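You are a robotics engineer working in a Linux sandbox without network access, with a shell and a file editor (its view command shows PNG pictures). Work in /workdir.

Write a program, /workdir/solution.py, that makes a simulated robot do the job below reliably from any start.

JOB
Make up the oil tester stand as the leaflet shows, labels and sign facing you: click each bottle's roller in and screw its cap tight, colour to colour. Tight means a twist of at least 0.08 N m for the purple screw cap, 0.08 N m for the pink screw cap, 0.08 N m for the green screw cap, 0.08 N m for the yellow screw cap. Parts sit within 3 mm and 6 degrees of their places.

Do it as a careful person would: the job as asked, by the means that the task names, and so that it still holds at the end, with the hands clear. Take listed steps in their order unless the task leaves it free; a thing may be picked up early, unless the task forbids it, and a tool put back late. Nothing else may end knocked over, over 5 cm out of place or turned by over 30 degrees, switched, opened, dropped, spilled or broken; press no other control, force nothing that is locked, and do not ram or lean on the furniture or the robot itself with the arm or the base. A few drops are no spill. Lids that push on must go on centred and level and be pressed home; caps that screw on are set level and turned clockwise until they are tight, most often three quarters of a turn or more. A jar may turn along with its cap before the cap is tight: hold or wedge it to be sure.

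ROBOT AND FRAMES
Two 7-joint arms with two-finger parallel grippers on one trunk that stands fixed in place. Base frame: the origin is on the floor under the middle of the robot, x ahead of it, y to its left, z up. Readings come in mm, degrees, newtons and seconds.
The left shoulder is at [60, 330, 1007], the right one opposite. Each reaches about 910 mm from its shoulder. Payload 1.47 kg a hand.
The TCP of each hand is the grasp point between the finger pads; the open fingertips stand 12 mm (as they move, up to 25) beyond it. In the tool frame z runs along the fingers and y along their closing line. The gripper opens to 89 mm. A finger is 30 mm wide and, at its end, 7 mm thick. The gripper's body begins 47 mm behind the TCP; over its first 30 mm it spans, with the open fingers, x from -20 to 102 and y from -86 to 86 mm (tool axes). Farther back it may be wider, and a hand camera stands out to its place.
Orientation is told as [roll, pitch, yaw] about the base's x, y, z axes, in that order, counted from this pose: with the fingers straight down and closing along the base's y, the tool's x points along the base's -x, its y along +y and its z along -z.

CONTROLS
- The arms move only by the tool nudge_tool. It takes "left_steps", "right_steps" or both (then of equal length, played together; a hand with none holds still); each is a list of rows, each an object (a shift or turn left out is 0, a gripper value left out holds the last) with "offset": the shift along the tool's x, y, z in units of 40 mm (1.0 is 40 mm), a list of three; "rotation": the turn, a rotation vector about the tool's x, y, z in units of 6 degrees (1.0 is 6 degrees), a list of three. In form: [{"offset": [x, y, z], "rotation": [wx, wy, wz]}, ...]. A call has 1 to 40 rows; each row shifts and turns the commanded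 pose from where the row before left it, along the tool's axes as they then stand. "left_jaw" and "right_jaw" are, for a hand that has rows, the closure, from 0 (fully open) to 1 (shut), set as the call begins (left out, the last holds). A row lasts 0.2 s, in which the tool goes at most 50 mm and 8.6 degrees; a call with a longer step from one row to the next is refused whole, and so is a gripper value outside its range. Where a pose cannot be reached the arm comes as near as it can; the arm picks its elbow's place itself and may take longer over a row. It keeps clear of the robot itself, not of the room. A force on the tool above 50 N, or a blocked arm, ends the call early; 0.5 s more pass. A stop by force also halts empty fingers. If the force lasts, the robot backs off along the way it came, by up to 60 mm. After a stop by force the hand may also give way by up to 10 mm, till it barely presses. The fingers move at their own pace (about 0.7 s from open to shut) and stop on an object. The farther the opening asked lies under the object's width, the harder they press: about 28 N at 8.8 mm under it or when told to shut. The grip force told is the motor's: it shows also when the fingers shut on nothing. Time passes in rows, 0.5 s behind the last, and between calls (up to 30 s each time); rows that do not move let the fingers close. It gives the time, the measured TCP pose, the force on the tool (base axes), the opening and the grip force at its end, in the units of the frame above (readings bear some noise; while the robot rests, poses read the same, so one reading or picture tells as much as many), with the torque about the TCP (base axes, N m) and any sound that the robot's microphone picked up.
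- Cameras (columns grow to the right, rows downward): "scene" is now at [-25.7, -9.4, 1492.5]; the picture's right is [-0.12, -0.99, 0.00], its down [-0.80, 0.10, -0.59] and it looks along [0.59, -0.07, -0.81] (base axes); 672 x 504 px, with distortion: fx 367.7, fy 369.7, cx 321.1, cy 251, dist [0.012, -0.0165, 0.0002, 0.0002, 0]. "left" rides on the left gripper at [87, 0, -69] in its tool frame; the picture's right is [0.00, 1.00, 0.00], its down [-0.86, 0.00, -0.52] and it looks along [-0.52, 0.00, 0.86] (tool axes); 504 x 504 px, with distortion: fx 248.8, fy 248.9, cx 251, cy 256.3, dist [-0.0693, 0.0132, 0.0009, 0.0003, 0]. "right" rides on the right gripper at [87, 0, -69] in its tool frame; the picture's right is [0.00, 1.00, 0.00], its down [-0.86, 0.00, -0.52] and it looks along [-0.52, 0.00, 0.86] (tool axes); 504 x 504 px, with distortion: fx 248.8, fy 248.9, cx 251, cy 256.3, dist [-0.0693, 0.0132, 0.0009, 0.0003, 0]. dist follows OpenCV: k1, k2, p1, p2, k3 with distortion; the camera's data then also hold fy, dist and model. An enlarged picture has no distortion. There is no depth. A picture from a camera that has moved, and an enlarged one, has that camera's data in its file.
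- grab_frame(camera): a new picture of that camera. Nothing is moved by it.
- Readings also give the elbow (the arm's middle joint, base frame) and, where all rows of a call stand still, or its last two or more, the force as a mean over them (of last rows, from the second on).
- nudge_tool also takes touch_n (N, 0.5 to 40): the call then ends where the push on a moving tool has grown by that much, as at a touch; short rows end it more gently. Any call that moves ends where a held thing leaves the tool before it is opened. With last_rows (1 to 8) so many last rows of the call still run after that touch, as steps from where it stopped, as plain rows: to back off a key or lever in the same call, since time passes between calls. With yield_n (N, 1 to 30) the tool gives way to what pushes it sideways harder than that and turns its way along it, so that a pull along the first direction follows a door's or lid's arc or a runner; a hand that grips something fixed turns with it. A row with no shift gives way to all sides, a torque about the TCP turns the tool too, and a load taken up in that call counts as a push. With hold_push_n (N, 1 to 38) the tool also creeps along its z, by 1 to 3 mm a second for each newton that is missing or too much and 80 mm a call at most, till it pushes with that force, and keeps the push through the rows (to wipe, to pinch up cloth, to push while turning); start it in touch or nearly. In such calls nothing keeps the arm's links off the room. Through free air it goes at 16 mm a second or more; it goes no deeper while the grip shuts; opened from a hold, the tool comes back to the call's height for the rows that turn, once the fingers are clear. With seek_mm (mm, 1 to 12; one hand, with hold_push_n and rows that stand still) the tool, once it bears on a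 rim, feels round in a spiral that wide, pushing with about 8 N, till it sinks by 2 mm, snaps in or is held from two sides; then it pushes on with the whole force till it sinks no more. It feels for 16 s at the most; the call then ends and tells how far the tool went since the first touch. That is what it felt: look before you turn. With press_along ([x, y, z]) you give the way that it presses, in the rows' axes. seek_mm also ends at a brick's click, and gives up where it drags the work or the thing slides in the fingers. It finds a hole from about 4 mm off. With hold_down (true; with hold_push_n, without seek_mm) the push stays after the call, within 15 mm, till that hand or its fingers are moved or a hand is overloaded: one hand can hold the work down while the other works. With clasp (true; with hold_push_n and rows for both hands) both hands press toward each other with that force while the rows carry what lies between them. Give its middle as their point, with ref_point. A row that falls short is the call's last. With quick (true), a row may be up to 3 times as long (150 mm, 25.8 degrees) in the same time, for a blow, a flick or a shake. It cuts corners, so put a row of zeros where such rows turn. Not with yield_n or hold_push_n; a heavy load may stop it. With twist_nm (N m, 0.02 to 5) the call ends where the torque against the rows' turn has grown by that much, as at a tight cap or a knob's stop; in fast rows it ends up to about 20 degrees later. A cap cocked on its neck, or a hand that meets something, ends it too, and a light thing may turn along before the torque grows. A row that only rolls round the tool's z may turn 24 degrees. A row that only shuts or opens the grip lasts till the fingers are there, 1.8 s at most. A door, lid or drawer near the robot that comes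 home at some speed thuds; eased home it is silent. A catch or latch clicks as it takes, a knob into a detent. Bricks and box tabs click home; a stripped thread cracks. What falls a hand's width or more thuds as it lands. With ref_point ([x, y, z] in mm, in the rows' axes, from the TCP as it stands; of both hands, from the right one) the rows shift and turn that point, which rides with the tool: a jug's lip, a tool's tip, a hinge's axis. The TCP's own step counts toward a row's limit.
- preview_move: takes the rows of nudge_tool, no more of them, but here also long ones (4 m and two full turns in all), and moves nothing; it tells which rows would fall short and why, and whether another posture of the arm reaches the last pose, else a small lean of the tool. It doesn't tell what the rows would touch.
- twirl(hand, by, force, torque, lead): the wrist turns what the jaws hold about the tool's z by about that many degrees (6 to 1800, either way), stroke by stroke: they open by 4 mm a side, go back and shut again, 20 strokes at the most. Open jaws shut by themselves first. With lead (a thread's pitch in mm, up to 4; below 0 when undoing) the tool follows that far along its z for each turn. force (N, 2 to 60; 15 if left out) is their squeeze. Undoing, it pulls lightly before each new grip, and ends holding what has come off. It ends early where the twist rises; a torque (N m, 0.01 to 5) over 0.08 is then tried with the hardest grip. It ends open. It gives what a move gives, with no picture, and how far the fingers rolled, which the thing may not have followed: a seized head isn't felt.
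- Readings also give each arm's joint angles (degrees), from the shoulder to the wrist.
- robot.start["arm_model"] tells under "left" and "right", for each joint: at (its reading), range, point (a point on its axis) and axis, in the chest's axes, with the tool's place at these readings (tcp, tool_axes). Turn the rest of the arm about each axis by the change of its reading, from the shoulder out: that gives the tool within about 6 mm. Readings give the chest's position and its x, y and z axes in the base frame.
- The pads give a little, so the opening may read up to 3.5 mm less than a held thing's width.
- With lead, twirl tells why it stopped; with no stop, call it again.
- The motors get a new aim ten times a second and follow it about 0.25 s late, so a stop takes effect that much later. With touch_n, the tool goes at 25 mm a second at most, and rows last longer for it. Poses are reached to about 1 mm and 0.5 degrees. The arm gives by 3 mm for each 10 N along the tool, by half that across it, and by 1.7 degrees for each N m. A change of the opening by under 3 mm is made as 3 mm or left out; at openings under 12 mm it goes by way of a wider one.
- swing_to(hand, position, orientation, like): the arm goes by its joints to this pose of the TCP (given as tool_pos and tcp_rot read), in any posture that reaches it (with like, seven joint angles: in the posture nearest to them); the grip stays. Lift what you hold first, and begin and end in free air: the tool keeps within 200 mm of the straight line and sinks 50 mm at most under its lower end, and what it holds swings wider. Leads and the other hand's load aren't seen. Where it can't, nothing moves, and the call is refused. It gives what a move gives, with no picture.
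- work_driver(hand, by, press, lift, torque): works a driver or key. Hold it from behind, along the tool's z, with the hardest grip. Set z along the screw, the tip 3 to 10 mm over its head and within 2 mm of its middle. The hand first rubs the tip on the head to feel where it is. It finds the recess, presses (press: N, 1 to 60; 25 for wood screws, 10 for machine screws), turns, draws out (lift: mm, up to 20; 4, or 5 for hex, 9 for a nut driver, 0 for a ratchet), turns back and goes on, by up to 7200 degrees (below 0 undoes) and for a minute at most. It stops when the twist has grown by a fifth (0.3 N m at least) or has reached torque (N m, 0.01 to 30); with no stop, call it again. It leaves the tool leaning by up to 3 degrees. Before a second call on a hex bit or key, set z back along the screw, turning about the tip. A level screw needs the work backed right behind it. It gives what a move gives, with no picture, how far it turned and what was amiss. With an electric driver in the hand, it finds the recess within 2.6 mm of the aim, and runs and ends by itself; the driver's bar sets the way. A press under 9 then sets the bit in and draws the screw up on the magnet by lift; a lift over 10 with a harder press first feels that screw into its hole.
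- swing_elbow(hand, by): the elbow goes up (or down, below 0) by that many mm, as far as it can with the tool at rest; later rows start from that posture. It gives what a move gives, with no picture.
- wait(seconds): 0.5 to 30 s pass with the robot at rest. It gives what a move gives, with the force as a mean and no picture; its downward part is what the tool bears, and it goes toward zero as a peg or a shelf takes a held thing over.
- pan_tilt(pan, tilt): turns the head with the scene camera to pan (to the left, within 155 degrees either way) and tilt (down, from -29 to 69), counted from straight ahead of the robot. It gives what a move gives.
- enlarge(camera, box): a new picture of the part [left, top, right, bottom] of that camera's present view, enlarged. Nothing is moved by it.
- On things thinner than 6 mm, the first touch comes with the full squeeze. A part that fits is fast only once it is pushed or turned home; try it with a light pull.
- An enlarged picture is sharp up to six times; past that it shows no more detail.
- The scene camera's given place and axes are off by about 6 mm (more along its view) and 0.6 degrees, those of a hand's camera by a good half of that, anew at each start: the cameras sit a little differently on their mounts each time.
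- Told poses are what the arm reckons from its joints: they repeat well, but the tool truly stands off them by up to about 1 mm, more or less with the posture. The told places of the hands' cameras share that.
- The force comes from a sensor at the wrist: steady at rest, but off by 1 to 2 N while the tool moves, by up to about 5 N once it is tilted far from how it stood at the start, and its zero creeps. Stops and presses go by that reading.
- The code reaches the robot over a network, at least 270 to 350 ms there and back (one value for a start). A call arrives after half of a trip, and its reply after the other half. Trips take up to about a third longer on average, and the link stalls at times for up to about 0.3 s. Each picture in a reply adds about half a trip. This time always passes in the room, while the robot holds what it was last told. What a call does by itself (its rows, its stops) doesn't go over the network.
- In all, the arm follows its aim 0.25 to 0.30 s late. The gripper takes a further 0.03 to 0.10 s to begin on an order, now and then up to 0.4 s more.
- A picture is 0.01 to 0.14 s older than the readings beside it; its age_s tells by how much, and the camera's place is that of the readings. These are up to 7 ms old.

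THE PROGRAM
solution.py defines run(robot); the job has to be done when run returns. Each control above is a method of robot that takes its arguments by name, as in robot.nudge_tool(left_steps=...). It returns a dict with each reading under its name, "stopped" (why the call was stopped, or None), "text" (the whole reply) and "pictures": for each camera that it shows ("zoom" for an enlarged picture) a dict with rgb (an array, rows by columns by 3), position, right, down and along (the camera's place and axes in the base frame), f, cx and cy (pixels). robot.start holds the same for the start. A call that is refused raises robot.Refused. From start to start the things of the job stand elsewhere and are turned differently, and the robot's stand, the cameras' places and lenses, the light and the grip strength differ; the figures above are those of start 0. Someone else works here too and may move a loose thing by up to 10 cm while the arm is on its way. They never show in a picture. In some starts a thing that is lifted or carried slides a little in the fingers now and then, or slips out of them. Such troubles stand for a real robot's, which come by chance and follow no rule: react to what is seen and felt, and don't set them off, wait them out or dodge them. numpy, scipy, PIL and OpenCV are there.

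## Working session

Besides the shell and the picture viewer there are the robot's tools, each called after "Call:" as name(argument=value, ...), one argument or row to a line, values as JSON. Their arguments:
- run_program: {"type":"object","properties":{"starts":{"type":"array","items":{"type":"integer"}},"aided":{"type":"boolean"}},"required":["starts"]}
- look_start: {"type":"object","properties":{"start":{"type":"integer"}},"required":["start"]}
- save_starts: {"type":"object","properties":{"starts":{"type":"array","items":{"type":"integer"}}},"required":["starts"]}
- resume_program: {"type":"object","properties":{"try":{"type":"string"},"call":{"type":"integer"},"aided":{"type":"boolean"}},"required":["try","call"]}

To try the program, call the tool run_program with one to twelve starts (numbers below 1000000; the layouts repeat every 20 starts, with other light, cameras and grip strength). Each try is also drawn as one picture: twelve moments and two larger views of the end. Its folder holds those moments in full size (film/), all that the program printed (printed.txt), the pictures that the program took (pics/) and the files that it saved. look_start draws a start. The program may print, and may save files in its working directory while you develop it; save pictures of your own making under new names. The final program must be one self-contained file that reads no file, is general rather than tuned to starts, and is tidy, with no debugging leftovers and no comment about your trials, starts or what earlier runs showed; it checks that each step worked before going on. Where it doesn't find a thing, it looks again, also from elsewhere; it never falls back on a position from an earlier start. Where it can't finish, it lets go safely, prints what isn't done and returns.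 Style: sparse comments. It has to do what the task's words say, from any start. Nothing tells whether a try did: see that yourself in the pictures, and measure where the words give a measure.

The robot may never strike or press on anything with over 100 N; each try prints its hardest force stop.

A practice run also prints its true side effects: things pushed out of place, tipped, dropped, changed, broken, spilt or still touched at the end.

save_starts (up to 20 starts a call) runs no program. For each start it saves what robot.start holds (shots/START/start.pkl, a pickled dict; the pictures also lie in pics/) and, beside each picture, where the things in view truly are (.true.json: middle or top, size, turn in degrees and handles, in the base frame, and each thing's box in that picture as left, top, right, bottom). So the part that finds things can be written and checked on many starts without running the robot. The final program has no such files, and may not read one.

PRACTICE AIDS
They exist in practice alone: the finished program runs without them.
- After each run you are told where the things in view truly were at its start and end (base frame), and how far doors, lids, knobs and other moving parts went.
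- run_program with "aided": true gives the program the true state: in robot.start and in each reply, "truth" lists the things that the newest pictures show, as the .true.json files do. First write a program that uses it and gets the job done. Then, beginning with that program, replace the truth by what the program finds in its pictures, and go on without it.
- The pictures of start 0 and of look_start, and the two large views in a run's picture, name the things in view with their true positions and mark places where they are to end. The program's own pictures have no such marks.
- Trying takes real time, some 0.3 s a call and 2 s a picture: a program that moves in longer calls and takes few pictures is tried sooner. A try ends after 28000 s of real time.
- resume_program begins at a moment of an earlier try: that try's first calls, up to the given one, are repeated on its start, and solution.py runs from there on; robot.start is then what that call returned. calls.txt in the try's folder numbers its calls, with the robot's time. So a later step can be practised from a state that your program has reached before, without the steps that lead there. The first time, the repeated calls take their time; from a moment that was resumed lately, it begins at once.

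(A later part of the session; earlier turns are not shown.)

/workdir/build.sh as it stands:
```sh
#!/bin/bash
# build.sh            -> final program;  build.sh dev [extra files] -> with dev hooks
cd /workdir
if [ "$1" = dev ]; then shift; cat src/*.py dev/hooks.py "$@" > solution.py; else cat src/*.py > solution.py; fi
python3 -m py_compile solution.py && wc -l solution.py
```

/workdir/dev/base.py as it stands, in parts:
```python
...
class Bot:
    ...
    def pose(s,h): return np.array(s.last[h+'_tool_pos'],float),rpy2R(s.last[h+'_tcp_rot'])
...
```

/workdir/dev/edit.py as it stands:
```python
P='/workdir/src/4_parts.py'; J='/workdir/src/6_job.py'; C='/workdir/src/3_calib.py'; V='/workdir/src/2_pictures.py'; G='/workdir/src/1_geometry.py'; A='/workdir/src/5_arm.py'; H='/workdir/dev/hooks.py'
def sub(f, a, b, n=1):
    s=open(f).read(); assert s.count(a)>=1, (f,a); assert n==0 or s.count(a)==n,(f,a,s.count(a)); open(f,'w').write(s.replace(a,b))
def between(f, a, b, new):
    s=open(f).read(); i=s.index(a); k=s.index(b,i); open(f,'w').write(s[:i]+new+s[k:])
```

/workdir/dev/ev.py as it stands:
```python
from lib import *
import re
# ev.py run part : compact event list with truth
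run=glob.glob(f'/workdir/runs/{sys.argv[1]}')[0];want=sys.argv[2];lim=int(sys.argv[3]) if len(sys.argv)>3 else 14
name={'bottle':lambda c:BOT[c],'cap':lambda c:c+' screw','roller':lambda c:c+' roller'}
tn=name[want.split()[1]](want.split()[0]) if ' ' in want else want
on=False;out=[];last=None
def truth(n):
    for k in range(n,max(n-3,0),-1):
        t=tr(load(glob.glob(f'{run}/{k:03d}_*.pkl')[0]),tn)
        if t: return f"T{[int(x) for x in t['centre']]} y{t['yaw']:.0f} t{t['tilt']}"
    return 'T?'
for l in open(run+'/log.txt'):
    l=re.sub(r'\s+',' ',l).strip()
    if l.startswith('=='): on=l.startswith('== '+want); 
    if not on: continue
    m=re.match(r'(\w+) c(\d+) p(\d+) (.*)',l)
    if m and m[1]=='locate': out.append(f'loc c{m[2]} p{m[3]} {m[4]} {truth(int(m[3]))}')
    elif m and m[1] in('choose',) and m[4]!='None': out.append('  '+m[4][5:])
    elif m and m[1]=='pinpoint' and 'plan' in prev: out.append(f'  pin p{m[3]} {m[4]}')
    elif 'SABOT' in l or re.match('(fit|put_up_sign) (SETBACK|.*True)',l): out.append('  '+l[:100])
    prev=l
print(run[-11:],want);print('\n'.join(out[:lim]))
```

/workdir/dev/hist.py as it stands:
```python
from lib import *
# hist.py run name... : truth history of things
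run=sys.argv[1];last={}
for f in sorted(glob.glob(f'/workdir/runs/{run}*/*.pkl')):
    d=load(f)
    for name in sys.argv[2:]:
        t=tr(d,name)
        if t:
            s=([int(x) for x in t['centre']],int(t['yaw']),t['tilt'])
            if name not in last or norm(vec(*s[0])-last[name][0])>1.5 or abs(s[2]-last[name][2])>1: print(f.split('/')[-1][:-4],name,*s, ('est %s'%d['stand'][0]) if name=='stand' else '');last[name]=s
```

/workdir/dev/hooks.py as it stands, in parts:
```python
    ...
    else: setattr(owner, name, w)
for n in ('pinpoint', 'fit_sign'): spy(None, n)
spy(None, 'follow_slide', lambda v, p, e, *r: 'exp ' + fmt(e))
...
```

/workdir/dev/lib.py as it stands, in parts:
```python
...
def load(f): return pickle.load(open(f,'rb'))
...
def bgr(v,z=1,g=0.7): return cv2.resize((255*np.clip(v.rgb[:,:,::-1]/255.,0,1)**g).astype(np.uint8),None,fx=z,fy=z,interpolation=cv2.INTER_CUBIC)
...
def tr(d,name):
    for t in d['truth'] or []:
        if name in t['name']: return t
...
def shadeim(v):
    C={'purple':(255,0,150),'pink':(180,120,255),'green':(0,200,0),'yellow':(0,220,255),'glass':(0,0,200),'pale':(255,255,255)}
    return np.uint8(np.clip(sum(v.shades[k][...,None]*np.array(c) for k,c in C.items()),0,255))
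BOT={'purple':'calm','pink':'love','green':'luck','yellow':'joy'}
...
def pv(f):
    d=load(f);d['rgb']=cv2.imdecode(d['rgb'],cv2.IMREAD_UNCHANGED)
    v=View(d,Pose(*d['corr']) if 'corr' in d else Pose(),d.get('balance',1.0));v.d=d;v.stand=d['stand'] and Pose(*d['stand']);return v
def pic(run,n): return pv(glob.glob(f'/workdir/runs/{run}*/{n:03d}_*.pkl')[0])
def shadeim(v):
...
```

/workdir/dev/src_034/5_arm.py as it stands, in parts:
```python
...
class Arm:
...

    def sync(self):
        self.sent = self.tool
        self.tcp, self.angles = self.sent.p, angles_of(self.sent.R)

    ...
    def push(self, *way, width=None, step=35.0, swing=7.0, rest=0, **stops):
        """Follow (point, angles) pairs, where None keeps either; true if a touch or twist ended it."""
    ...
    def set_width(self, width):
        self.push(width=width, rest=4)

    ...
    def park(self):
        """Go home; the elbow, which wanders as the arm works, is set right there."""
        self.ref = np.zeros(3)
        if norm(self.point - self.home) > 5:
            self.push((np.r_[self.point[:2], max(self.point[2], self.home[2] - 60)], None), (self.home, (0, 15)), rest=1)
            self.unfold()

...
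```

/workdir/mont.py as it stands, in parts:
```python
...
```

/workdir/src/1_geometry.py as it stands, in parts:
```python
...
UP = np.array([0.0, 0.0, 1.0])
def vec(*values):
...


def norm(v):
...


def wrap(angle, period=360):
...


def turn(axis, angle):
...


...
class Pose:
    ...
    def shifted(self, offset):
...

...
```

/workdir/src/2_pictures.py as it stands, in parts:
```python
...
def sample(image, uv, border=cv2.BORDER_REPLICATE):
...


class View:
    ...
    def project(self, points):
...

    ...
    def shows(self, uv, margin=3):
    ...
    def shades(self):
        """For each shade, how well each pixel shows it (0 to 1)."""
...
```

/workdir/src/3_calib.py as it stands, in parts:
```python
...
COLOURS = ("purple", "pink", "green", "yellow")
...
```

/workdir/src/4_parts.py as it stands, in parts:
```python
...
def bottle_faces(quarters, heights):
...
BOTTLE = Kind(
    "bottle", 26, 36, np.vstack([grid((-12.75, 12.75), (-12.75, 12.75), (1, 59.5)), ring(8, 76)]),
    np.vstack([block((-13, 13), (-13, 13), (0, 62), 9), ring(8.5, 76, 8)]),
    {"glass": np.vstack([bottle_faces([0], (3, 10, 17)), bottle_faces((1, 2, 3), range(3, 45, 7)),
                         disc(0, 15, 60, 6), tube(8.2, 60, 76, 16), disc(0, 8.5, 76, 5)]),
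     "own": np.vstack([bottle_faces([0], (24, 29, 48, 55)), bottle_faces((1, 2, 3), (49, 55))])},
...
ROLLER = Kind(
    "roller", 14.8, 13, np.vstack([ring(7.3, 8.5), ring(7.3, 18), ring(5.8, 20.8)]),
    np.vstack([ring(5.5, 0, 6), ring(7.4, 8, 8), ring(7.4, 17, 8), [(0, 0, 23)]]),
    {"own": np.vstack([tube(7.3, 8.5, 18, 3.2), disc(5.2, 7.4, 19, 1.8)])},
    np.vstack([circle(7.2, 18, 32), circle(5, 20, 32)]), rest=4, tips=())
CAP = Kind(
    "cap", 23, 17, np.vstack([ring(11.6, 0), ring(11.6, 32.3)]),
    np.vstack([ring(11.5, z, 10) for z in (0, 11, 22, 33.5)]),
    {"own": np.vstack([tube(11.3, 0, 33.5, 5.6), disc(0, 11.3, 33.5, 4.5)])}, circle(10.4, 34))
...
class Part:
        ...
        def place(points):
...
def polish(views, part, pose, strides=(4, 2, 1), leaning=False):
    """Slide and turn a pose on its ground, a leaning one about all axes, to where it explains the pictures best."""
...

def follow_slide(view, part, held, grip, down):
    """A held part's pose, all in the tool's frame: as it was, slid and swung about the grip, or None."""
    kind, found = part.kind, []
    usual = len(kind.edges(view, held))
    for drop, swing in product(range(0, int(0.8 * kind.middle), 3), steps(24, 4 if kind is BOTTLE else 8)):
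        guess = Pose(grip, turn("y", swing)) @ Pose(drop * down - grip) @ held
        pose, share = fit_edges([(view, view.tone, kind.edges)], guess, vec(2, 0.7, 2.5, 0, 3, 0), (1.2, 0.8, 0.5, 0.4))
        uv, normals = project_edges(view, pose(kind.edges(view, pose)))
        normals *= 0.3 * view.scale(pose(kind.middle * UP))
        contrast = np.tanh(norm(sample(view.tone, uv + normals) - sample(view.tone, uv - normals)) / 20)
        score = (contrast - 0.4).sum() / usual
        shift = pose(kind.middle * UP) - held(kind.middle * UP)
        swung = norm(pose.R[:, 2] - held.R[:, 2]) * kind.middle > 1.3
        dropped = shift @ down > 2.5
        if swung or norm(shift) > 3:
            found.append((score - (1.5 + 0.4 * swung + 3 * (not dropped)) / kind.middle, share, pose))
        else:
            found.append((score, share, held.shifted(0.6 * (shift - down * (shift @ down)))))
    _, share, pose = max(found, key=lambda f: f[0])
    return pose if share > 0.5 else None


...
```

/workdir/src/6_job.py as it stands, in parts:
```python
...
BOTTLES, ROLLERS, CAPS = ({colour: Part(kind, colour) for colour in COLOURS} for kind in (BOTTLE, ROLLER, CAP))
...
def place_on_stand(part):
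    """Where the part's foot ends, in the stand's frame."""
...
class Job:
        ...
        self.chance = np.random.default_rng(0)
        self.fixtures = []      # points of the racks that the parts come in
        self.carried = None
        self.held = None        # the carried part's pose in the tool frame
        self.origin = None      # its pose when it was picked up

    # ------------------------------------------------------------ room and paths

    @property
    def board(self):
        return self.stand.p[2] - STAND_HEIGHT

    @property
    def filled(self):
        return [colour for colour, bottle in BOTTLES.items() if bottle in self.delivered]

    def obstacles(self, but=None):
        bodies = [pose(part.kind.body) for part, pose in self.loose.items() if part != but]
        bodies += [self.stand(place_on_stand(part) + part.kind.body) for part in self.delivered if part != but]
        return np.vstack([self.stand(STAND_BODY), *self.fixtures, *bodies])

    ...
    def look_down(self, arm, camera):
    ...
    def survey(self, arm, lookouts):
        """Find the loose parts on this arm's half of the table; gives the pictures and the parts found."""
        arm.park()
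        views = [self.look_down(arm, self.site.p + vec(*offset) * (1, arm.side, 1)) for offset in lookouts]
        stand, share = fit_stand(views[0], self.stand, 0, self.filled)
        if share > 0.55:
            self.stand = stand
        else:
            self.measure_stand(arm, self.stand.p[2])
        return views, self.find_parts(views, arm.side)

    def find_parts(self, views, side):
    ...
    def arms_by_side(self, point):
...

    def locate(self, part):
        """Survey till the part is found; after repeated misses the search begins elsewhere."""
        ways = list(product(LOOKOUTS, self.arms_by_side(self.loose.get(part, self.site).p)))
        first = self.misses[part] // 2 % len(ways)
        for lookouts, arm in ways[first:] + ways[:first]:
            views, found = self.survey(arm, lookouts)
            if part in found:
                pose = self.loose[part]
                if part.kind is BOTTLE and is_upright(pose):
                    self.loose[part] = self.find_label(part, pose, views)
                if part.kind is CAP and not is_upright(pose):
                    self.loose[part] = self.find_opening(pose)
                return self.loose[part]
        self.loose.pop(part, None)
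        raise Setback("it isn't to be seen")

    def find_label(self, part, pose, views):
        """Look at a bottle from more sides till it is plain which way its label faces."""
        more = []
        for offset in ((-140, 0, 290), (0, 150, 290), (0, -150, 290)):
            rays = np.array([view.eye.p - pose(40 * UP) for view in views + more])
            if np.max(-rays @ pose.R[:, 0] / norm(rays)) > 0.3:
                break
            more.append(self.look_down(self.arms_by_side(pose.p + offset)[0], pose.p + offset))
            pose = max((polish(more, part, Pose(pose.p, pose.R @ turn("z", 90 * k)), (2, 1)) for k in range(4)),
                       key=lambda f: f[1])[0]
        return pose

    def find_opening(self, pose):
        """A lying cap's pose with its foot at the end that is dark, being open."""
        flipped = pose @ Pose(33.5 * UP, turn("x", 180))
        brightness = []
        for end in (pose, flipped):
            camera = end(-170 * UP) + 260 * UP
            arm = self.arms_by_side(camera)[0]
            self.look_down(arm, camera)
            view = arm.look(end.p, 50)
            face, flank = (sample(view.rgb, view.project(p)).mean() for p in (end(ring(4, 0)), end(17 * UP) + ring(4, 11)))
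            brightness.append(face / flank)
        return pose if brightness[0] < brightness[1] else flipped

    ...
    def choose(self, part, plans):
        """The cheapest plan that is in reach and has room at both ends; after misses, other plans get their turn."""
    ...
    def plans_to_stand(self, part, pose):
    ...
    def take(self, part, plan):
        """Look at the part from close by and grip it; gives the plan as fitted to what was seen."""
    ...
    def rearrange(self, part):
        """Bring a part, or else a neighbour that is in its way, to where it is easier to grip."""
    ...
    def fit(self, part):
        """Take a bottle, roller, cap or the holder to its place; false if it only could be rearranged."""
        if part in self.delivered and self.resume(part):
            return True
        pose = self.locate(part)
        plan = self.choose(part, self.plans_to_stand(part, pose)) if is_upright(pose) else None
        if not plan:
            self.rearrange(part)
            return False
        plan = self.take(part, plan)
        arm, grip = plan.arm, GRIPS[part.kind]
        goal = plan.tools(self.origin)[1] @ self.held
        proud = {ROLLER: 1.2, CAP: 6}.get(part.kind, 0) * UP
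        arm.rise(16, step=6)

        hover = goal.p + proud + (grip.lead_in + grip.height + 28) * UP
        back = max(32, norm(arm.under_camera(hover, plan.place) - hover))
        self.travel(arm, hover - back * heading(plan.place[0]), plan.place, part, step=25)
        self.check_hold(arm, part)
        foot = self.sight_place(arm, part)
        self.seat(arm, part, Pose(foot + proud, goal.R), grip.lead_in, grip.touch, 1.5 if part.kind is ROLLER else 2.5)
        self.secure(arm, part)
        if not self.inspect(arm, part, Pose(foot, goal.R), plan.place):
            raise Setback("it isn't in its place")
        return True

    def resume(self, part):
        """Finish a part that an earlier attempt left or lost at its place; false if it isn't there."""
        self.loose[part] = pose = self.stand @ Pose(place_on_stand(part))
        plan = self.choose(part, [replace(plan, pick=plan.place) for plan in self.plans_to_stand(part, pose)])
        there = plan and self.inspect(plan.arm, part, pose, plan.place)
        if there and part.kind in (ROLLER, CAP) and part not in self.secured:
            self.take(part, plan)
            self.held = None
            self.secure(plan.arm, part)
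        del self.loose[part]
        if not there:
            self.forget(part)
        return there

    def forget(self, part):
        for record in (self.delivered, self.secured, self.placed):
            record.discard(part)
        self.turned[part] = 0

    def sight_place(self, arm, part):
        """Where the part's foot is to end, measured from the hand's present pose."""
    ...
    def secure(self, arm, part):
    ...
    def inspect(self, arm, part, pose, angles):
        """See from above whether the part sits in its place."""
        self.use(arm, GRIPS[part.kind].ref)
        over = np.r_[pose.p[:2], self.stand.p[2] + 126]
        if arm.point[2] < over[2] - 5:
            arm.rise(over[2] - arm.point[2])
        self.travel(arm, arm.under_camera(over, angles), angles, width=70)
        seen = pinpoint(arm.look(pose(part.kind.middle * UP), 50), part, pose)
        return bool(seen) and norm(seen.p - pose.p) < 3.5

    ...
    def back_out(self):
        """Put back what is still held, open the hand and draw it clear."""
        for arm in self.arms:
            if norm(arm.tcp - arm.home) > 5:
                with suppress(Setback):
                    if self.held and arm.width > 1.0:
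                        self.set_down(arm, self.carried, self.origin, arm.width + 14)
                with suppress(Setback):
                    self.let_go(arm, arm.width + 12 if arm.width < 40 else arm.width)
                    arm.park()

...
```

```bash
cd /workdir/dev && grep -H SABOT ../runs/038_*/log.txt | sed 's/..\/runs\/038_//; s/.log.txt:  SABOTAGE//' | tr '\n' ';'; echo; python3 ev.py 038_start51 "pink bottle" 24; python3 ev.py 038_start57 "purple bottle" 20; python3 hist.py 038_start53 stand | cut -c1-80
```

```text
start51 purple bottle up 68;start51 pink bottle up 43;start51 holder up 64;start53 purple bottle up 93;start53 pink bottle up 85;start53 green bottle up 83;start53 yellow bottle up 90;start54 purple cap up 49;start54 yellow cap up 23;start54 holder up 57;start55 purple bottle up 80;start55 pink bottle up 48;start55 pink cap up 20;start55 holder up 51;start56 pink bottle up 28;start56 green bottle up 29;start57 purple bottle up 44;start57 purple cap up 34;start57 pink cap up 32;start57 yellow cap up 49;start57 holder up 77;
038_start51 pink bottle
loc c140 p33 P[ 735.5 -276.6 750.5] yaw-19.0 axis[ 0. 0. 57.3] T[735, -275, 787] y-112 t0
  right h48 pick[-19. 31.] place[-0.3 31. ] spot[721.4 65.3 760.5] open40
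  pin p34 P[ 735. -277. 750.5] yaw-22.4 axis[ 0. 0. 57.3]
  SABOTAGE pink bottle up 43
  fit SETBACK DROP
loc c161 p36 P[ 719.9 -300.4 763.2] yaw-80.0 axis[-56.4 -10. 0. ] T[681, -305, 762] y35 t90
  right h40 pick[10. 10. 0.] place[-90. 10.] spot[ 628. -117.1 763.5] open41.50000000000006
  pin p37 P[ 719.9 -300.3 763.2] yaw-79.8 axis[-56.4 -10.1 0. ]
loc c182 p39 P[ 633. -115.6 763.2] yaw-127.0 axis[-4. 57.2 0. ] T[627, -78, 762] y-119 t90
  right h45 pick[ 94. -30.] place[90. 60.] spot[628. -81.1 750.5] open41.5
  pin p40 P[ 628.9 -117.8 763.2] yaw-130.0 axis[-1. 57.3 0. ]
loc c205 p43 P[628.5 -83.6 750.5] yaw89.0 axis[ 0. 0. 57.3] T[628, -82, 787] y90 t0
  right h48 pick[89. 31.] place[-0.3 31. ] spot[721.3 65.3 760.5] open40
  pin p44 P[629.7 -80.5 750.5] yaw89.9 axis[ 0. 0. 57.3]
  fit c229 p47 True
038_start57 purple bottle
loc c44 p17 P[ 730.6 -200. 748. ] yaw15.0 axis[ 0. 0. 57.3] T[732, -200, 787] y-76 t0
  right h48 pick[15. 31.] place[ 0.1 31. ] spot[716.8 125.7 758. ] open40
  pin p18 P[ 731.2 -199.9 748. ] yaw14.1 axis[ 0. 0. 57.3]
  SABOTAGE purple bottle up 44
  fit SETBACK DROP
loc c65 p20 P[ 741.9 -214.1 760.7] yaw14.0 axis[ 13.9 -55.6 0. ] T[753, -252, 762] y136 t90
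  right h30 pick[-76. 48. 0.] place[90. 48.] spot[ 625.8 -115.2 761. ] open41.500000000000114
  pin p21 P[ 744.1 -215. 760.7] yaw15.4 axis[ 15.2 -55.2 0. ]
loc c87 p23 P[ 628.8 -113.7 760.6] yaw-176.2 axis[-3.7 57.2 0.3] T[626, -77, 762] y-121 t90
  right h45 pick[ 93.8 -30. ] place[90. 59.7] spot[625.8 -79.2 748. ] open41.55925893680762
  pin p24 P[ 627.8 -114.5 760.6] yaw-177.8 axis[-2.2 57.3 0.3]
loc c113 p28 P[626.6 -81. 748. ] yaw90.0 axis[ 0. 0. 57.3] T[626, -81, 787] y90 t0
  right h48 pick[90. 31.] place[ 0.1 31. ] spot[716.8 125.6 758. ] open40
  pin p29 P[627. -81.8 748. ] yaw90.3 axis[-0. 0. 57.3]
  fit c138 p32 True
002__calibrate stand [737, 10, 764] -90 0 est [740.28  12.62 786.92]
125_purple-cap_inspect stand [739, 10, 764] -90 0 est [737.74   9.98 779.21]
138_green-cap_inspect stand [741, 9, 764] -91 0 est [740.8    9.41 779.21]
```

```bash
cd /workdir/dev && cat > w8.py <<'EOF'
from lib import *
S=[('038_start51',41),('038_start51',43),('038_start57',27),('038_start57',28)]
a=[];b=[]
for r,n in S:
    v=pic(r,n);t=tr(v.d,'love' if '51' in r else 'calm');uv=v.project(vec(*t['centre'])).astype(int);print(v.eye.p,uv)
    x,y=np.clip(uv,70,434);c=lambda im:cv2.resize(im[y-70:y+70,x-70:x+70],None,fx=2.2,fy=2.2)
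    a.append(c(bgr(v)));b.append(c(shadeim(v)))
cv2.imwrite('/tmp/a.png',np.vstack([np.hstack(a),np.hstack(b)]))
EOF
python3 w8.py; ls ../runs/038_start51/04[0-3]_* ../runs/038_start57/02[5-8]*
```

```text
[ 592.83 -140.98 1053.08] [180 318]
[ 487.93  -82.28 1043.48] [250 185]
[ 487.78  -79.96 1021.99] [252 175]
[ 628.74   72.61 1035.56] [449 365]
../runs/038_start51/040_pink-bottle_take.pkl
../runs/038_start51/041_pink-bottle_survey.pkl
../runs/038_start51/042_pink-bottle_survey.pkl
../runs/038_start51/043_pink-bottle_find_label.pkl
../runs/038_start57/025_purple-bottle_survey.pkl
../runs/038_start57/026_purple-bottle_survey.pkl
../runs/038_start57/027_purple-bottle_find_label.pkl
../runs/038_start57/028_purple-bottle_find_label.pkl
```

View /tmp/a.png

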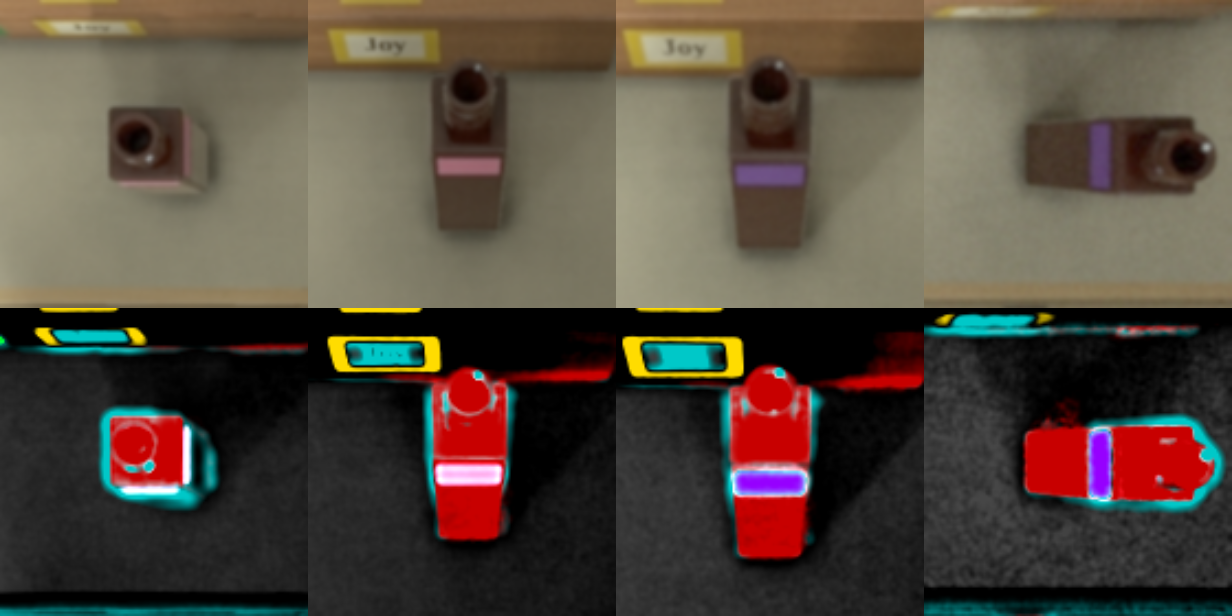

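```bash
cd /workdir && ls runs/038_start53/film; python3 -c "
import cv2
im=cv2.imread('runs/038_start53/film.png');print(im.shape)
"; cd dev; cat h2.py; for r in 50 51 52 53 54 55 56 57; do echo -n "$r: "; python3 - <<EOF
from lib import *
o=[];last=None
for f in sorted(glob.glob('/workdir/runs/038_start$r/*.pkl')):
    if not any(k in f for k in('inspect','survey')): continue
    t=tr(load(f),'tester')
    if t and t['centre'][:2]!=last: last=t['centre'][:2];o.append('%s %d,%d'%(f.split('/')[-1].split('_')[1],last[0]-737,last[1]-10))
print('; '.join(o[1:]))
EOF
done
```

```text
00_0s.png
01_55s.png
02_112s.png
03_191s.png
04_305s.png
05_477s.png
06_770s.png
07_960s.png
08_1187s.png
09_1462s.png
10_1801s.png
11_2182s.png
(1000, 1280, 3)
from lib import *
# stand drift from placed bottles
for run in sys.argv[1:]:
    last=None;out=[]
    for f in sorted(glob.glob(f'/workdir/runs/{run}/*.pkl')):
        d=load(f);P=[]
        for c in COLOURS:
            t=tr(d,BOT[c])
            if t and abs(t['centre'][2]-797)<1 : P.append(vec(*t['centre'])[:2]-SOCKET[c][:2])
        t=tr(d,'tester stand')
        if t: P.append(vec(*t['centre'])[:2])
        if P:
            p=np.mean(P,0)
            if last is None or norm(p-last)>0.9: out.append(f"{f.split('/')[-1][:-4]} {p}");last=p
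    print(run,' | '.join(out))
50: green-cap 0,-1; yellow-cap 0,0
51: purple-cap 1,0; yellow-cap 1,1; holder 2,1
52: pink-cap 0,-1; yellow-cap 0,-2
53: purple-cap 2,0; pink-cap 3,-1; green-cap 4,-1; yellow-cap 5,-1
54: pink-cap 0,-1
55: purple-cap 2,0; pink-cap 2,-1; green-cap 3,-2
56: purple-cap 1,1; green-cap 2,0; holder 2,1
57: purple-cap 1,0; pink-cap 2,0; green-cap 2,-1; yellow-cap 3,-1
```

View /workdir/runs/038_start53/film.png

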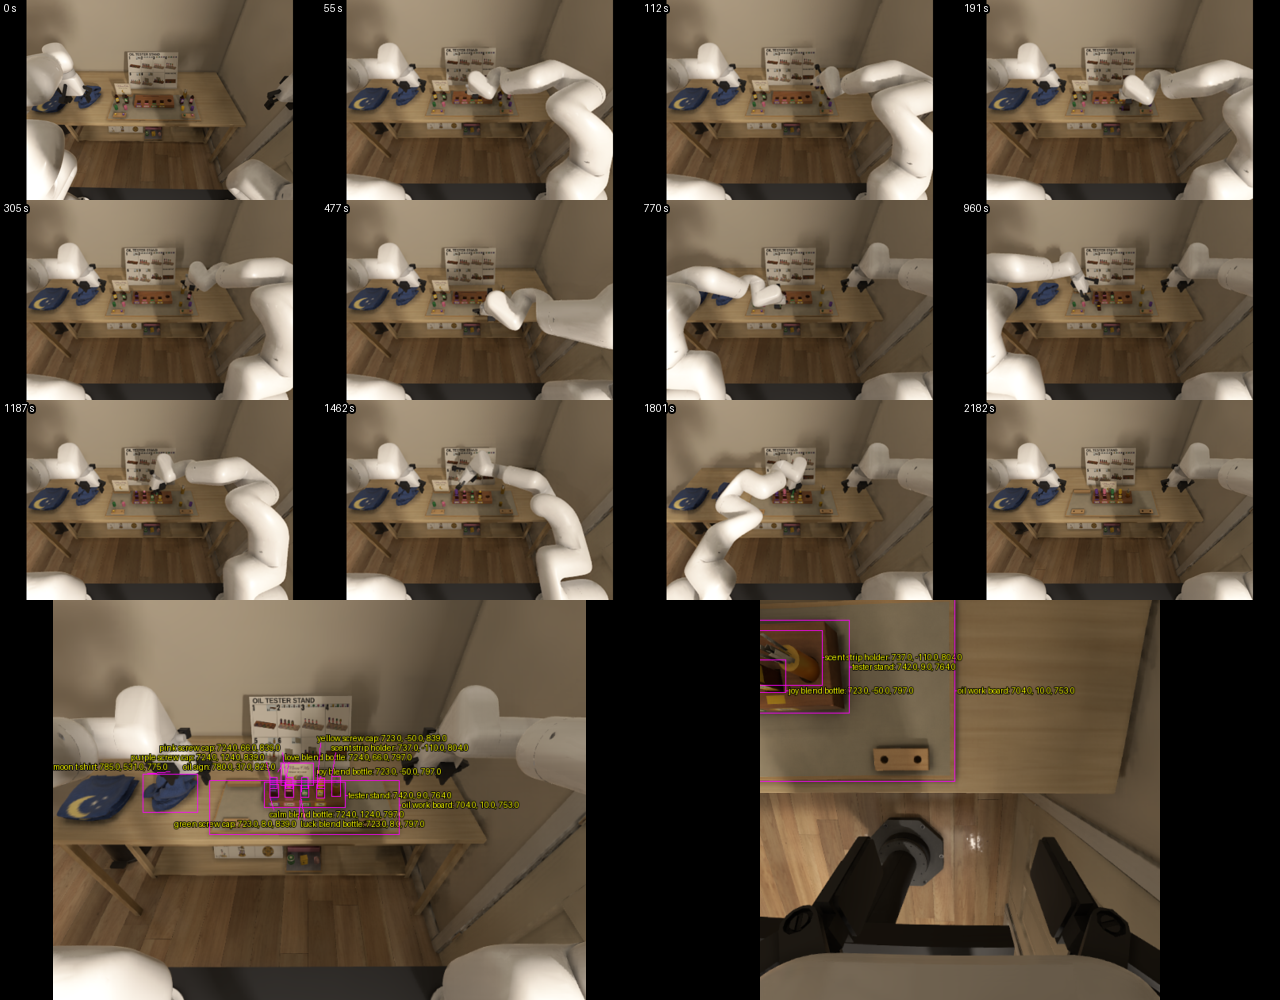

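```bash
cd /workdir/dev && python3 ev.py 038_start54 "green cap" 6; python3 ev.py 038_start56 "purple cap" 6; python3 ev.py 038_start53 "pink bottle" 12; grep -h "green-cap close_on\|green-cap set_width<close_on" ../runs/038_start54/moves.txt | head -2 | cut -c1-200; python3 hist.py 038_start54 "green screw" | head -4; python3 hist.py 038_start56 "purple screw" | head -4
```

```text
038_start54 green cap
loc c445 p80 P[665. 289.8 750. ] yaw0.0 axis[ 0. 0. 57.3] T[665, 290, 766] y0 t0
  left h24 pick[ 0. 15.] place[34. 15.] spot[719.6 7.7 822.2] open36
  pin p81 P[664.7 289.8 750. ] yaw-0.0 axis[ 0. 0. 57.3]
  fit SETBACK the grip missed
loc c457 p83 P[688.3 229.4 749.2] yaw0.0 axis[ 0. 0. 57.3] T[688, 230, 766] y-2 t0
  left h24 pick[ 0. 15.] place[34. 15.] spot[719.3 8.4 822.2] open36
038_start56 purple cap
loc c351 p77 P[ 665.6 -269.8 749.5] yaw0.0 axis[ 0. 0. 57.3] T[665, -270, 766] y0 t0
  right h24 pick[ 0. 37.] place[79.6 37. ] spot[720.6 125.2 822.5] open36
  pin p78 P[ 664.9 -270.1 749.5] yaw-0.0 axis[-0. 0. 57.3]
  fit SETBACK the grip missed
loc c369 p80 P[ 764.6 -270.8 749.5] yaw0.0 axis[ 0. 0. 57.3] T[764, -271, 766] y-3 t0
  right h24 pick[ 0. 35.] place[79.6 35. ] spot[720.3 124.9 822.5] open36
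038_start53 pink bottle
loc c135 p33 P[ 735.5 -276. 749.2] yaw-20.0 axis[ 0. 0. 57.3] T[735, -275, 787] y-112 t0
  right h48 pick[-20. 31.] place[ 0. 31.] spot[719.6 67. 759.2] open40
  pin p34 P[ 735.2 -274.9 749.2] yaw-22.0 axis[ 0. 0. 57.3]
  SABOTAGE pink bottle up 85
  fit SETBACK DROP
loc c155 p36 P[ 705.2 -237.3 769. ] yaw-75.6 axis[-55.3 -13.8 -6. ] T[669, -247, 762] y29 t90
  right h2 pick[14. 10. 0.] place[-90. 4.] spot[ 627.5 -116. 762.2] open43.21667336210072
  pin p37 P[ 704.4 -233.9 769. ] yaw-71.0 axis[-54. -18.2 -6. ]
loc c174 p39 P[ 632.8 -113. 762. ] yaw-129.0 axis[-2. 57.3 0. ] T[628, -76, 762] y-120 t90
  right h45 pick[ 92. -30.] place[90. 60.] spot[627.5 -80. 749.2] open41.5
  pin p40 P[ 628.8 -115.2 762. ] yaw-130.6 axis[-0.4 57.3 0. ]
  fit SETBACK the grip missed
c450 l green-cap set_width<close_on<take<fit [661.3 289.9 785.5] [ 0 15  0] S465 J [  5  31  -1 112  -1  22   5] E [ 256  314 1230] w 0.0
c468 l green-cap set_width<close_on<take<fit [684.6 229.  784.8] [ 0 15  0] S497 J [  9  36   0 103  -6  26  15] E [ 272  295 1213] w 22.7
001__sight_stand green screw [665, 290, 766] 0 0 
082_green-cap_survey green screw [688, 230, 766] -2 0 
085_green-cap_check_hold green screw [669, -26, 892] 32 1 
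087_green-cap_inspect green screw [719, 8, 839] 29 0 
001__sight_stand purple screw [665, -270, 766] 0 0 
079_purple-cap_survey purple screw [764, -271, 766] -3 0 
082_purple-cap_check_hold purple screw [715, 93, 891] 77 0 
084_purple-cap_inspect purple screw [720, 126, 839] 75 0 
```

```bash
cd /workdir/dev && grep -n "pink-bottle" ../runs/038_start53/moves.txt | sed -n '28,50p' | cut -c1-150 | sed 's/ J .* w / w /'; python3 hist.py 038_start53 love | head -8; grep -A12 "p40" ../runs/038_start53/log.txt | head -8 | cut -c1-200
```

```text
125:c163 r pink-bottle settle<set_down<rearrange<fit [ 627.3 -112.9  802.1] [-90   4   0] S539 w 26
126:c164 r pink-bottle settle<set_down<rearrange<fit [ 626.9 -112.8  803.8] [-90   4   0] S539 w 26
127:c165 r pink-bottle settle<set_down<rearrange<fit [ 628.3 -112.5  802.5] [-90   4   0] S540 w 26
128:c166 r pink-bottle lower<set_down<rearrange<fit [ 628.4 -112.4  781. ] [-90   4   0] S539 w 26.
129:c167 r pink-bottle set_width<let_go<set_down<rearrange<fit [ 628.4 -112.4  781. ] [-90   4   0] S539 J [ 30  41  -9  91   3  50 110] E [ 265 -224 
130:c168 r pink-bottle move<rise<set_down<rearrange<fit [ 627.9 -112.6  841.3] [-90   4   0] S544 J [ 30  35 -10  89   2  57 110] E [ 248 -232 1216] w
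131:c169 r pink-bottle park<survey<locate<fit [ 559.5 -330.5 1000.5] [ 0 15  0] S419 w 43.0
132:c170 r pink-bottle unfold<park<survey<locate<fit [ 559.6 -330.  1000.2] [ 0 15  0] S419 w 43.0
133:c171 r pink-bottle move<travel<travel<look_down<survey [ 554.6 -140.4  944.5] [ 0 31  0] S365 J [  9  -2  13 134 -30  22  48] E [ 100 -311 1301] w
134:c173 r pink-bottle move<travel<travel<look_down<survey [ 554.4 -300.2  944. ] [ 0 31  0] S323 J [  6  -9  -3 144  -9  15  11] E [  67 -332 1305] w
135:c175 r pink-bottle move<travel<travel<look_down<take<rearrange [592.9 -77.8 898.7] [ 0 31  0] S416 J [ 16  14  11 121 -44  23  63] E [ 174 -287 12
136:c177 r pink-bottle move<take<rearrange<fit [629.7 -59.9 812.2] [ 90 -30   0] S621 w 41.3
137:c178 r pink-bottle settle<take<rearrange<fit [628.2 -60.1 814. ] [ 90 -30   0] S620 w 41.3
138:c179 r pink-bottle settle<take<rearrange<fit [628.4 -58.8 813.9] [ 90 -30   0] S621 w 41.3
139:c180 r pink-bottle settle<take<rearrange<fit [628.3 -59.8 812.8] [ 90 -30   0] S620 w 41.3
140:c181 r pink-bottle lower<take<rearrange<fit [628.4 -59.3 777.5] [ 90 -30   0] S619 w 41.3
141:c182 r pink-bottle set_width<close_on<take<rearrange<fit [628.7 -58.8 777.8] [ 90 -30   0] S619 J [ 24  62  22  56 -42  87 -41] E [ 311 -199 1099]
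142:c183 r pink-bottle set_width<let_go<back_out<<module> [628.3 -58.7 778.9] [ 90 -30   0] S619 w 
143:c184 r pink-bottle park<back_out<<module><_run_code [ 560.5 -330.2 1000.2] [ 0 15  0] S421 w 11
144:c185 r pink-bottle unfold<park<back_out<<module><_run_code [ 560.4 -329.9  999.9] [ 0 15  0] S420 J [ -7  -6   6 123   1  48   0] E [  82 -327 130
145:c186 r pink-bottle move<travel<travel<look_down<survey [ 553.  -140.5  944. ] [ 0 31  0] S364 J [  4  -2  18 134 -30  22  47] E [  99 -311 1302] w
146:c188 r pink-bottle move<travel<travel<look_down<survey [ 553.2 -300.5  944.6] [ 0 31  0] S321 J [  2  -9   1 144  -7  14   9] E [  65 -329 1305] w
147:c190 r pink-bottle move<travel<travel<look_down<take<rearrange [ 552.8 -138.6  899.8] [ 0 31  0] S352 J [  3   4  18 135 -45  17  61] E [ 128 -310
001__sight_stand love [735, -275, 787] -112 0 
035_pink-bottle_survey love [669, -247, 762] 29 90 
038_pink-bottle_survey love [628, -76, 762] -120 90 
041_pink-bottle_survey love [593, -135, 762] -124 90 
044_pink-bottle_survey love [628, -81, 787] 90 0 
048_pink-bottle_check_hold love [686, 68, 844] 0 0 
050_pink-bottle_inspect love [720, 67, 797] 0 0 
125_purple-cap_inspect love [722, 67, 797] 0 0 
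  pinpoint c176 p40 P[ 628.8 -115.2  762. ] yaw-130.6 axis[-0.4 57.3  0. ] 
  rearrange SETBACK the grip missed
  fit SETBACK the grip missed
== pink bottle t 412.7 stand P[737.6  10.  779.2] yaw0.0 axis[ 0.   0.  57.3]
  survey c189 p42   {'grB': [732, 220, 749], 'yeB': [735, 295, 749], 'siS': [810, 255, 751], 'piC': [665, 220, 749], 'grC': [665, 290, 749], 'puR': [602, 225, 753], 'yeR': [602, 280, 753], 'piB': [590
  locate c189 p42 P[ 589.7 -173.8  762. ] yaw120.6 axis[ 6. 57. -0.] 
  choose c189 p42 plan right h45 pick[ 84. -30.] place[90. 60.] spot[627.5 -80.  749.2] open41.5 
  pinpoint c191 p43 P[ 589.9 -173.2  762. ] yaw122.0 axis[ 4.6 57.1 -0. ] 
```

```bash
cd /workdir/dev && python3 - <<'EOF'
from edit import *
sub(P,'def follow_slide','''def label_mark(view, part, pose):
    """Near 1 if the face of a bottle that should bear the label does, near -1 if it is bare glass."""
    uv = view.project(pose(bottle_faces([0], (24, 26.5, 29))[:, :3]))
    return np.mean(sample(view.shades[part.colour], uv) - sample(view.shades["glass"], uv))


def follow_slide''')
between(J,'    def find_label(','    def find_opening','''    def find_label(self, part, pose):
        """A standing bottle's pose with its label seen; of its four faces, the farthest is known by the others."""
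        faces = sorted((pose @ Pose(R=turn("z", 90 * k)) for k in range(4)), key=lambda face: abs(face.yaw))
        marks = [-1, -1, -1, -0.3]
        for k, face in enumerate(faces[:3]):
            camera = np.r_[face((-140, 0, 0))[:2], self.board + 280]
            view = self.look_down(self.arm_for(camera), camera)
            marks[k] = label_mark(view, part, polish([view], part, face, (1,))[0])
            if marks[k] > 0.3:
                break
        return faces[np.argmax(marks)]

''')
sub(J,"self.find_label(part, pose, views)","self.find_label(part, pose)")
sub(J,'''            views, found = self.survey(arm, lookouts)
            if part in found:''','''            if part in self.survey(arm, lookouts):''')
sub(J,"        return views, self.find_parts(views, arm.side)","        return self.find_parts(views, arm.side)")
sub(J,"half of the table; gives the pictures and the parts found.","half of the table.")
sub(J,"arm = self.arms_by_side(camera)[0]","arm = self.arm_for(camera)")
sub(J,'''    def locate(''','''    def arm_for(self, camera):
        """The arm that is at work, unless the place is well on the other's side."""
        return max(self.arms, key=lambda arm: arm.side * (camera - self.site.p)[1] - 260 * arm.parked)

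    def locate(''')
sub(A,'''    def sync(self):''','''    @property
    def parked(self):
        return norm(self.tcp - self.home) < 5

    def sync(self):''')
sub(A,"if norm(self.point - self.home) > 5:","if not self.parked:")
sub(J,"if norm(arm.tcp - arm.home) > 5:","if not arm.parked:")
sub(J,'''        return bool(seen) and norm(seen.p - pose.p) < 3.5''','''        if not seen or norm(seen.p - pose.p) > 3.5:
            return False
        return part.kind is not BOTTLE or abs(wrap(self.find_label(part, seen).yaw - self.stand.yaw)) < 6''')
sub(J,'''        del self.loose[part]
        if not there:
            self.forget(part)
        return there''','''        if there or part.kind is not BOTTLE:
            del self.loose[part]
        if not there:
            self.forget(part)
        return there''')
sub(J,"""See from above whether the part sits in its place.""","""See from above whether the part sits in its place, a bottle with its label toward the robot.""")
sub(H,"('pinpoint', 'fit_sign')","('pinpoint', 'fit_sign', 'label_mark')")
EOF
cat > w9.py <<'EOF'
from lib import *
A=[]
for f in sorted(glob.glob('/workdir/runs/03[48]_*/*survey.pkl'))[::5]+sorted(glob.glob('/workdir/runs/038_*/*find_label.pkl')):
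    v=pv(f)
    for c,p in BOTTLES.items():
        t=tr(v.d,BOT[c])
        if not t or t['tilt']>2: continue
        g=Pose((*t['centre'][:2],t['foot_top_z'][0]+v.stand.p[2]-779),turn('z',t['yaw']+90))
        for k in range(4):
            face=g@Pose(R=turn('z',90*k));ray=v.eye.p-face((-13,0,27));cs=-ray@face.R[:,0]/norm(ray)
            if .36<cs<.55 and ray[2]/norm(ray)>.8 and v.shows(v.project(face((0,0,40))),40):
                A.append((k==0,t['centre'][2]>790,c,label_mark(v,p,polish([v],p,face.shifted((1,1,0)),(1,))[0]),f[14:]))
for lab in (True,False):
    for s in (False,True):
        for c in COLOURS:
            m=[a[3] for a in A if a[:3]==(lab,s,c)]
            if m: print('label' if lab else 'bare','seated' if s else 'loose',c,len(m),np.percentile(m,[0,10,50,90,100]))
EOF
python3 w9.py
```

```text
label loose purple 16 [0.9  0.95 0.99 1.   1.  ]
label loose pink 22 [1. 1. 1. 1. 1.]
label loose green 14 [0.98 0.98 1.   1.   1.  ]
label loose yellow 17 [0.93 0.95 0.97 0.99 0.99]
label seated purple 29 [0.32 0.72 0.99 1.   1.  ]
label seated pink 25 [0.98 0.99 1.   1.   1.  ]
label seated green 11 [0.9 0.9 1.  1.  1. ]
label seated yellow 22 [0.43 0.88 0.97 0.99 1.  ]
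bare loose purple 3 [-1.   -1.   -1.   -0.98 -0.97]
bare loose pink 5 [-1.   -1.   -0.99 -0.98 -0.98]
bare loose green 5 [-1.   -1.   -1.   -0.98 -0.97]
bare loose yellow 3 [-1.   -1.   -1.   -0.99 -0.99]
bare seated purple 7 [-1.   -1.   -0.93 -0.57 -0.56]
bare seated pink 6 [-0.73 -0.38  0.18  0.45  0.6 ]
bare seated green 51 [-1.   -1.   -1.   -1.   -0.95]
```

```bash
cd /workdir/dev && python3 - <<'EOF'
from edit import *
sub(J,'''        if not seen or norm(seen.p - pose.p) > 3.5:
            return False
        return part.kind is not BOTTLE or abs(wrap(self.find_label(part, seen).yaw - self.stand.yaw)) < 6''','''        if not seen or norm(seen.p - pose.p) > 3.5:
            return None
        return self.find_label(part, seen) if part.kind is BOTTLE else seen

    def faces_away(self, part, pose):
        return part.kind is BOTTLE and abs(wrap(pose.yaw - self.stand.yaw)) > 45''')
sub(J,"""See from above whether the part sits in its place, a bottle with its label toward the robot.""","""The part's pose as seen from above, or None if it isn't in its place.""")
sub(J,'''        if not self.inspect(arm, part, Pose(foot, goal.R), plan.place):
''','''        seen = self.inspect(arm, part, Pose(foot, goal.R), plan.place)
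        if not seen or self.faces_away(part, seen):
''')
between(J,'    def resume(','    def forget(','''    def resume(self, part):
        """Finish a part that an earlier attempt left or lost at its place; false if it must be fetched anew."""
        self.loose[part] = pose = self.stand @ Pose(place_on_stand(part))
        plan = self.choose(part, [replace(plan, pick=plan.place) for plan in self.plans_to_stand(part, pose)])
        seen = plan and self.inspect(plan.arm, part, pose, plan.place)
        if seen and self.faces_away(part, seen):
            self.forget(part)
            self.loose[part] = seen
            self.rearrange(part)
            return False
        if seen and part.kind in (ROLLER, CAP) and part not in self.secured:
            self.take(part, plan)
            self.held = None
            self.secure(plan.arm, part)
        del self.loose[part]
        if not seen:
            self.forget(part)
        return bool(seen)

''')
EOF
grep -n "purple-cap" ../runs/038_start53/moves.txt | sed 's/ J .* w / w /' | sed -n '14,34p' | cut -c1-140; grep -A14 "== purple cap" ../runs/038_start53/log.txt | cut -c1-220 | tail -11
```

```text
497:c619 r purple-cap set_width<close_on<take<fit [ 658.7 -273.6  784. ] [ 0 35  0] S403 w 22.8
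498:c620 r purple-cap move<rise<fit [ 659.1 -273.9  799.8] [ 0 35  0] S402 w 22.8
499:c621 r purple-cap move<travel<travel<fit [712.   87.1 911. ] [80 35  0] S619 w 22.8
500:c624 r purple-cap move<seat<fit [718.9 117.4 888.8] [80 35  0] S636 w 22.8
501:c625 r purple-cap settle<seat<fit [719.  117.3 887.7] [80 35  0] S636 w 22.8
502:c626 r purple-cap settle<seat<fit [719.1 117.2 888.1] [80 35  0] S636 w 22.8
503:c627 r purple-cap lower<seat<fit [719.6 117.1 878.5] [80 35  0] S636 w 22.8
504:c628 r purple-cap seat<fit [719.7 116.8 880.4] [80 35  0] S636 w 22.8
505:c630 r purple-cap move<seat<fit [718.5 117.  880.2] [80 35  0] S635 w 22.8
506:c631 r purple-cap settle<seat<fit [719.6 117.1 879.6] [80 35  0] S636 w 22.8
507:c632 r purple-cap settle<seat<fit [719.6 117.1 879.9] [80 35  0] S636 w 22.8
508:c633 r purple-cap settle<seat<fit [719.6 117.1 879.8] [80 35  0] S636 w 22.8
509:c634 r purple-cap lower<seat<fit [718.6 116.9 867.5] [80 35  0] S634 w 22.8
510:c635 r purple-cap seat<fit [718.8 117.2 870.5] [80 35  0] S634 w 22.8
511:c636 r purple-cap move<seat<fit [719.5 117.3 869.8] [80 35  0] S636 w 22.8
512:c637 r purple-cap settle<seat<fit [720.2 117.3 869.7] [80 35  0] S637 w 22.8
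513:c638 r purple-cap settle<seat<fit [720.4 117.1 869.6] [80 35  1] S637 w 22.8
514:c639 r purple-cap settle<seat<fit [720.5 117.1 869.4] [80 35  1] S637 w 22.8
515:c640 r purple-cap lower<seat<fit [720.  117.3 863.1] [80 35  0] S636 w 22.8
516:c641 r purple-cap screw<secure<fit [720.3 117.1 863.1] [80 35  1] S636 w 22.8
517:c642 r purple-cap screw<secure<fit [715.6 125.1 862.7] [-10  35   0] S634 w 22.8
  pinpoint c610 p121 P[ 666.  -274.1  749.2] yaw0.0 axis[-0.   0.  57.3] 
  follow_slide c622 p122 P[-13.6   0.   31.8] yaw-0.0 axis[ 32.9  -0.  -46.9] exp P[-13.8   0.   31.7] yaw-0.0 axis[ 32.9  -0.  -46.9]
  sight_place c623 p123 [720.6 124.  822.2] 
   c627 t1312 r [719.6, 117.1, 878.5] [-0.1, 35.0, -100.5] F [0.1, 1.2, -0.2] w 22.8 stopped in row 7 (right hand): the force on the tool changed by as muc 
  follow_slide c629 p124 P[-13.5   0.   31.8] yaw-0.0 axis[ 32.9  -0.  -46.9] exp P[-13.6   0.   31.8] yaw-0.0 axis[ 32.9  -0.  -46.9]
   c634 t1321 r [718.6, 116.9, 867.5] [-0.1, 34.9, -100.5] F [0.4, 1.4, -1.2] w 22.8 stopped in row 7 (right hand): the force on the tool changed by as muc 
   c640 t1329 r [720.0, 117.3, 863.1] [-0.5, 35.1, -100.5] F [-1.6, 1.2, -0.4] w 22.8 stopped in row 5 (right hand): the force on the tool changed by as muc 
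  seat c640 p124 None rest [0.4 0.4 1.1]
   c654 t1364 r [716.1, 124.3, 861.4] [-0.2, 34.8, 173.0] F [0.1, 1.3, -0.2] w 22.8 stopped in row 15 (right hand): the torque grew by the amount asked; t 
   c686 t1446 r [716.1, 125.2, 857.4] [0.2, 34.9, 172.0] F [-0.6, 0.4, 0.1] w 23.1 stopped in row 20 (right hand): the torque grew by the amount asked; t 
   c692 t1456 r [721.7, 116.0, 856.9] [-0.3, 35.2, -102.4] F [0.1, 1.0, 1.4] w 22.8 stopped in row 4 (right hand): the torque grew by the amount asked; th 
```

```bash
cd /workdir && cat > dev/x1.py <<'EOF'

def dev_main(job):
    arm = job.arms[1]; arm.ref = vec(0, 0, 12); arm.sync(); arm.angles = vec(80, 35, 0)
    def F(): 
        r = arm.readings; return vec(*r.get('right_mean force', r['right_force']))
    def st():
        r = job.robot._r.grab_frame(camera='scene'); return [t['centre'][:2] for t in r['truth'] if 'calm' in t['name'] or 'tester' in t['name']]
    point, (yaw, tilt, _) = arm.point, arm.angles; sweep = 90
    print('start', point, st())
    for k in range(7):
        arm.push((point - 2.5 * UP, None), step=1, rest=3); f0 = F(); p0 = arm.reached
        arm.push((point - (2.5 + sweep / 120) * UP, (yaw - sweep / 2, tilt)), swing=6, rest=3); fm = F(); pm = arm.reached
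        arm.push((point - (2.5 + sweep / 120) * UP, (yaw - sweep, tilt)), swing=6, rest=3); f1 = F(); p1 = arm.reached
        point = point - sweep / 120 * UP
        arm.push((point, None), rest=3); f2 = F()
        arm.set_width(32); f3 = F(); p3 = arm.reached
        arm.push((None, (yaw, tilt)), swing=8, rest=3); f4 = F(); p4 = arm.reached
        arm.set_width(0); f5 = F()
        print(k, 'mid', fm[:2], 'end', (f1 - f3)[:2], (f2 - f3)[:2], 'close', (f5 - f4)[:2], 'open', f3[:2], f4[:2], 'pos', (p0 - point)[:2], (pm - point)[:2], (p1 - point)[:2], (p3 - point)[:2], (p4 - point)[:2], st())
EOF
./build.sh dev dev/x1.py
```

```text
1612 solution.py
```

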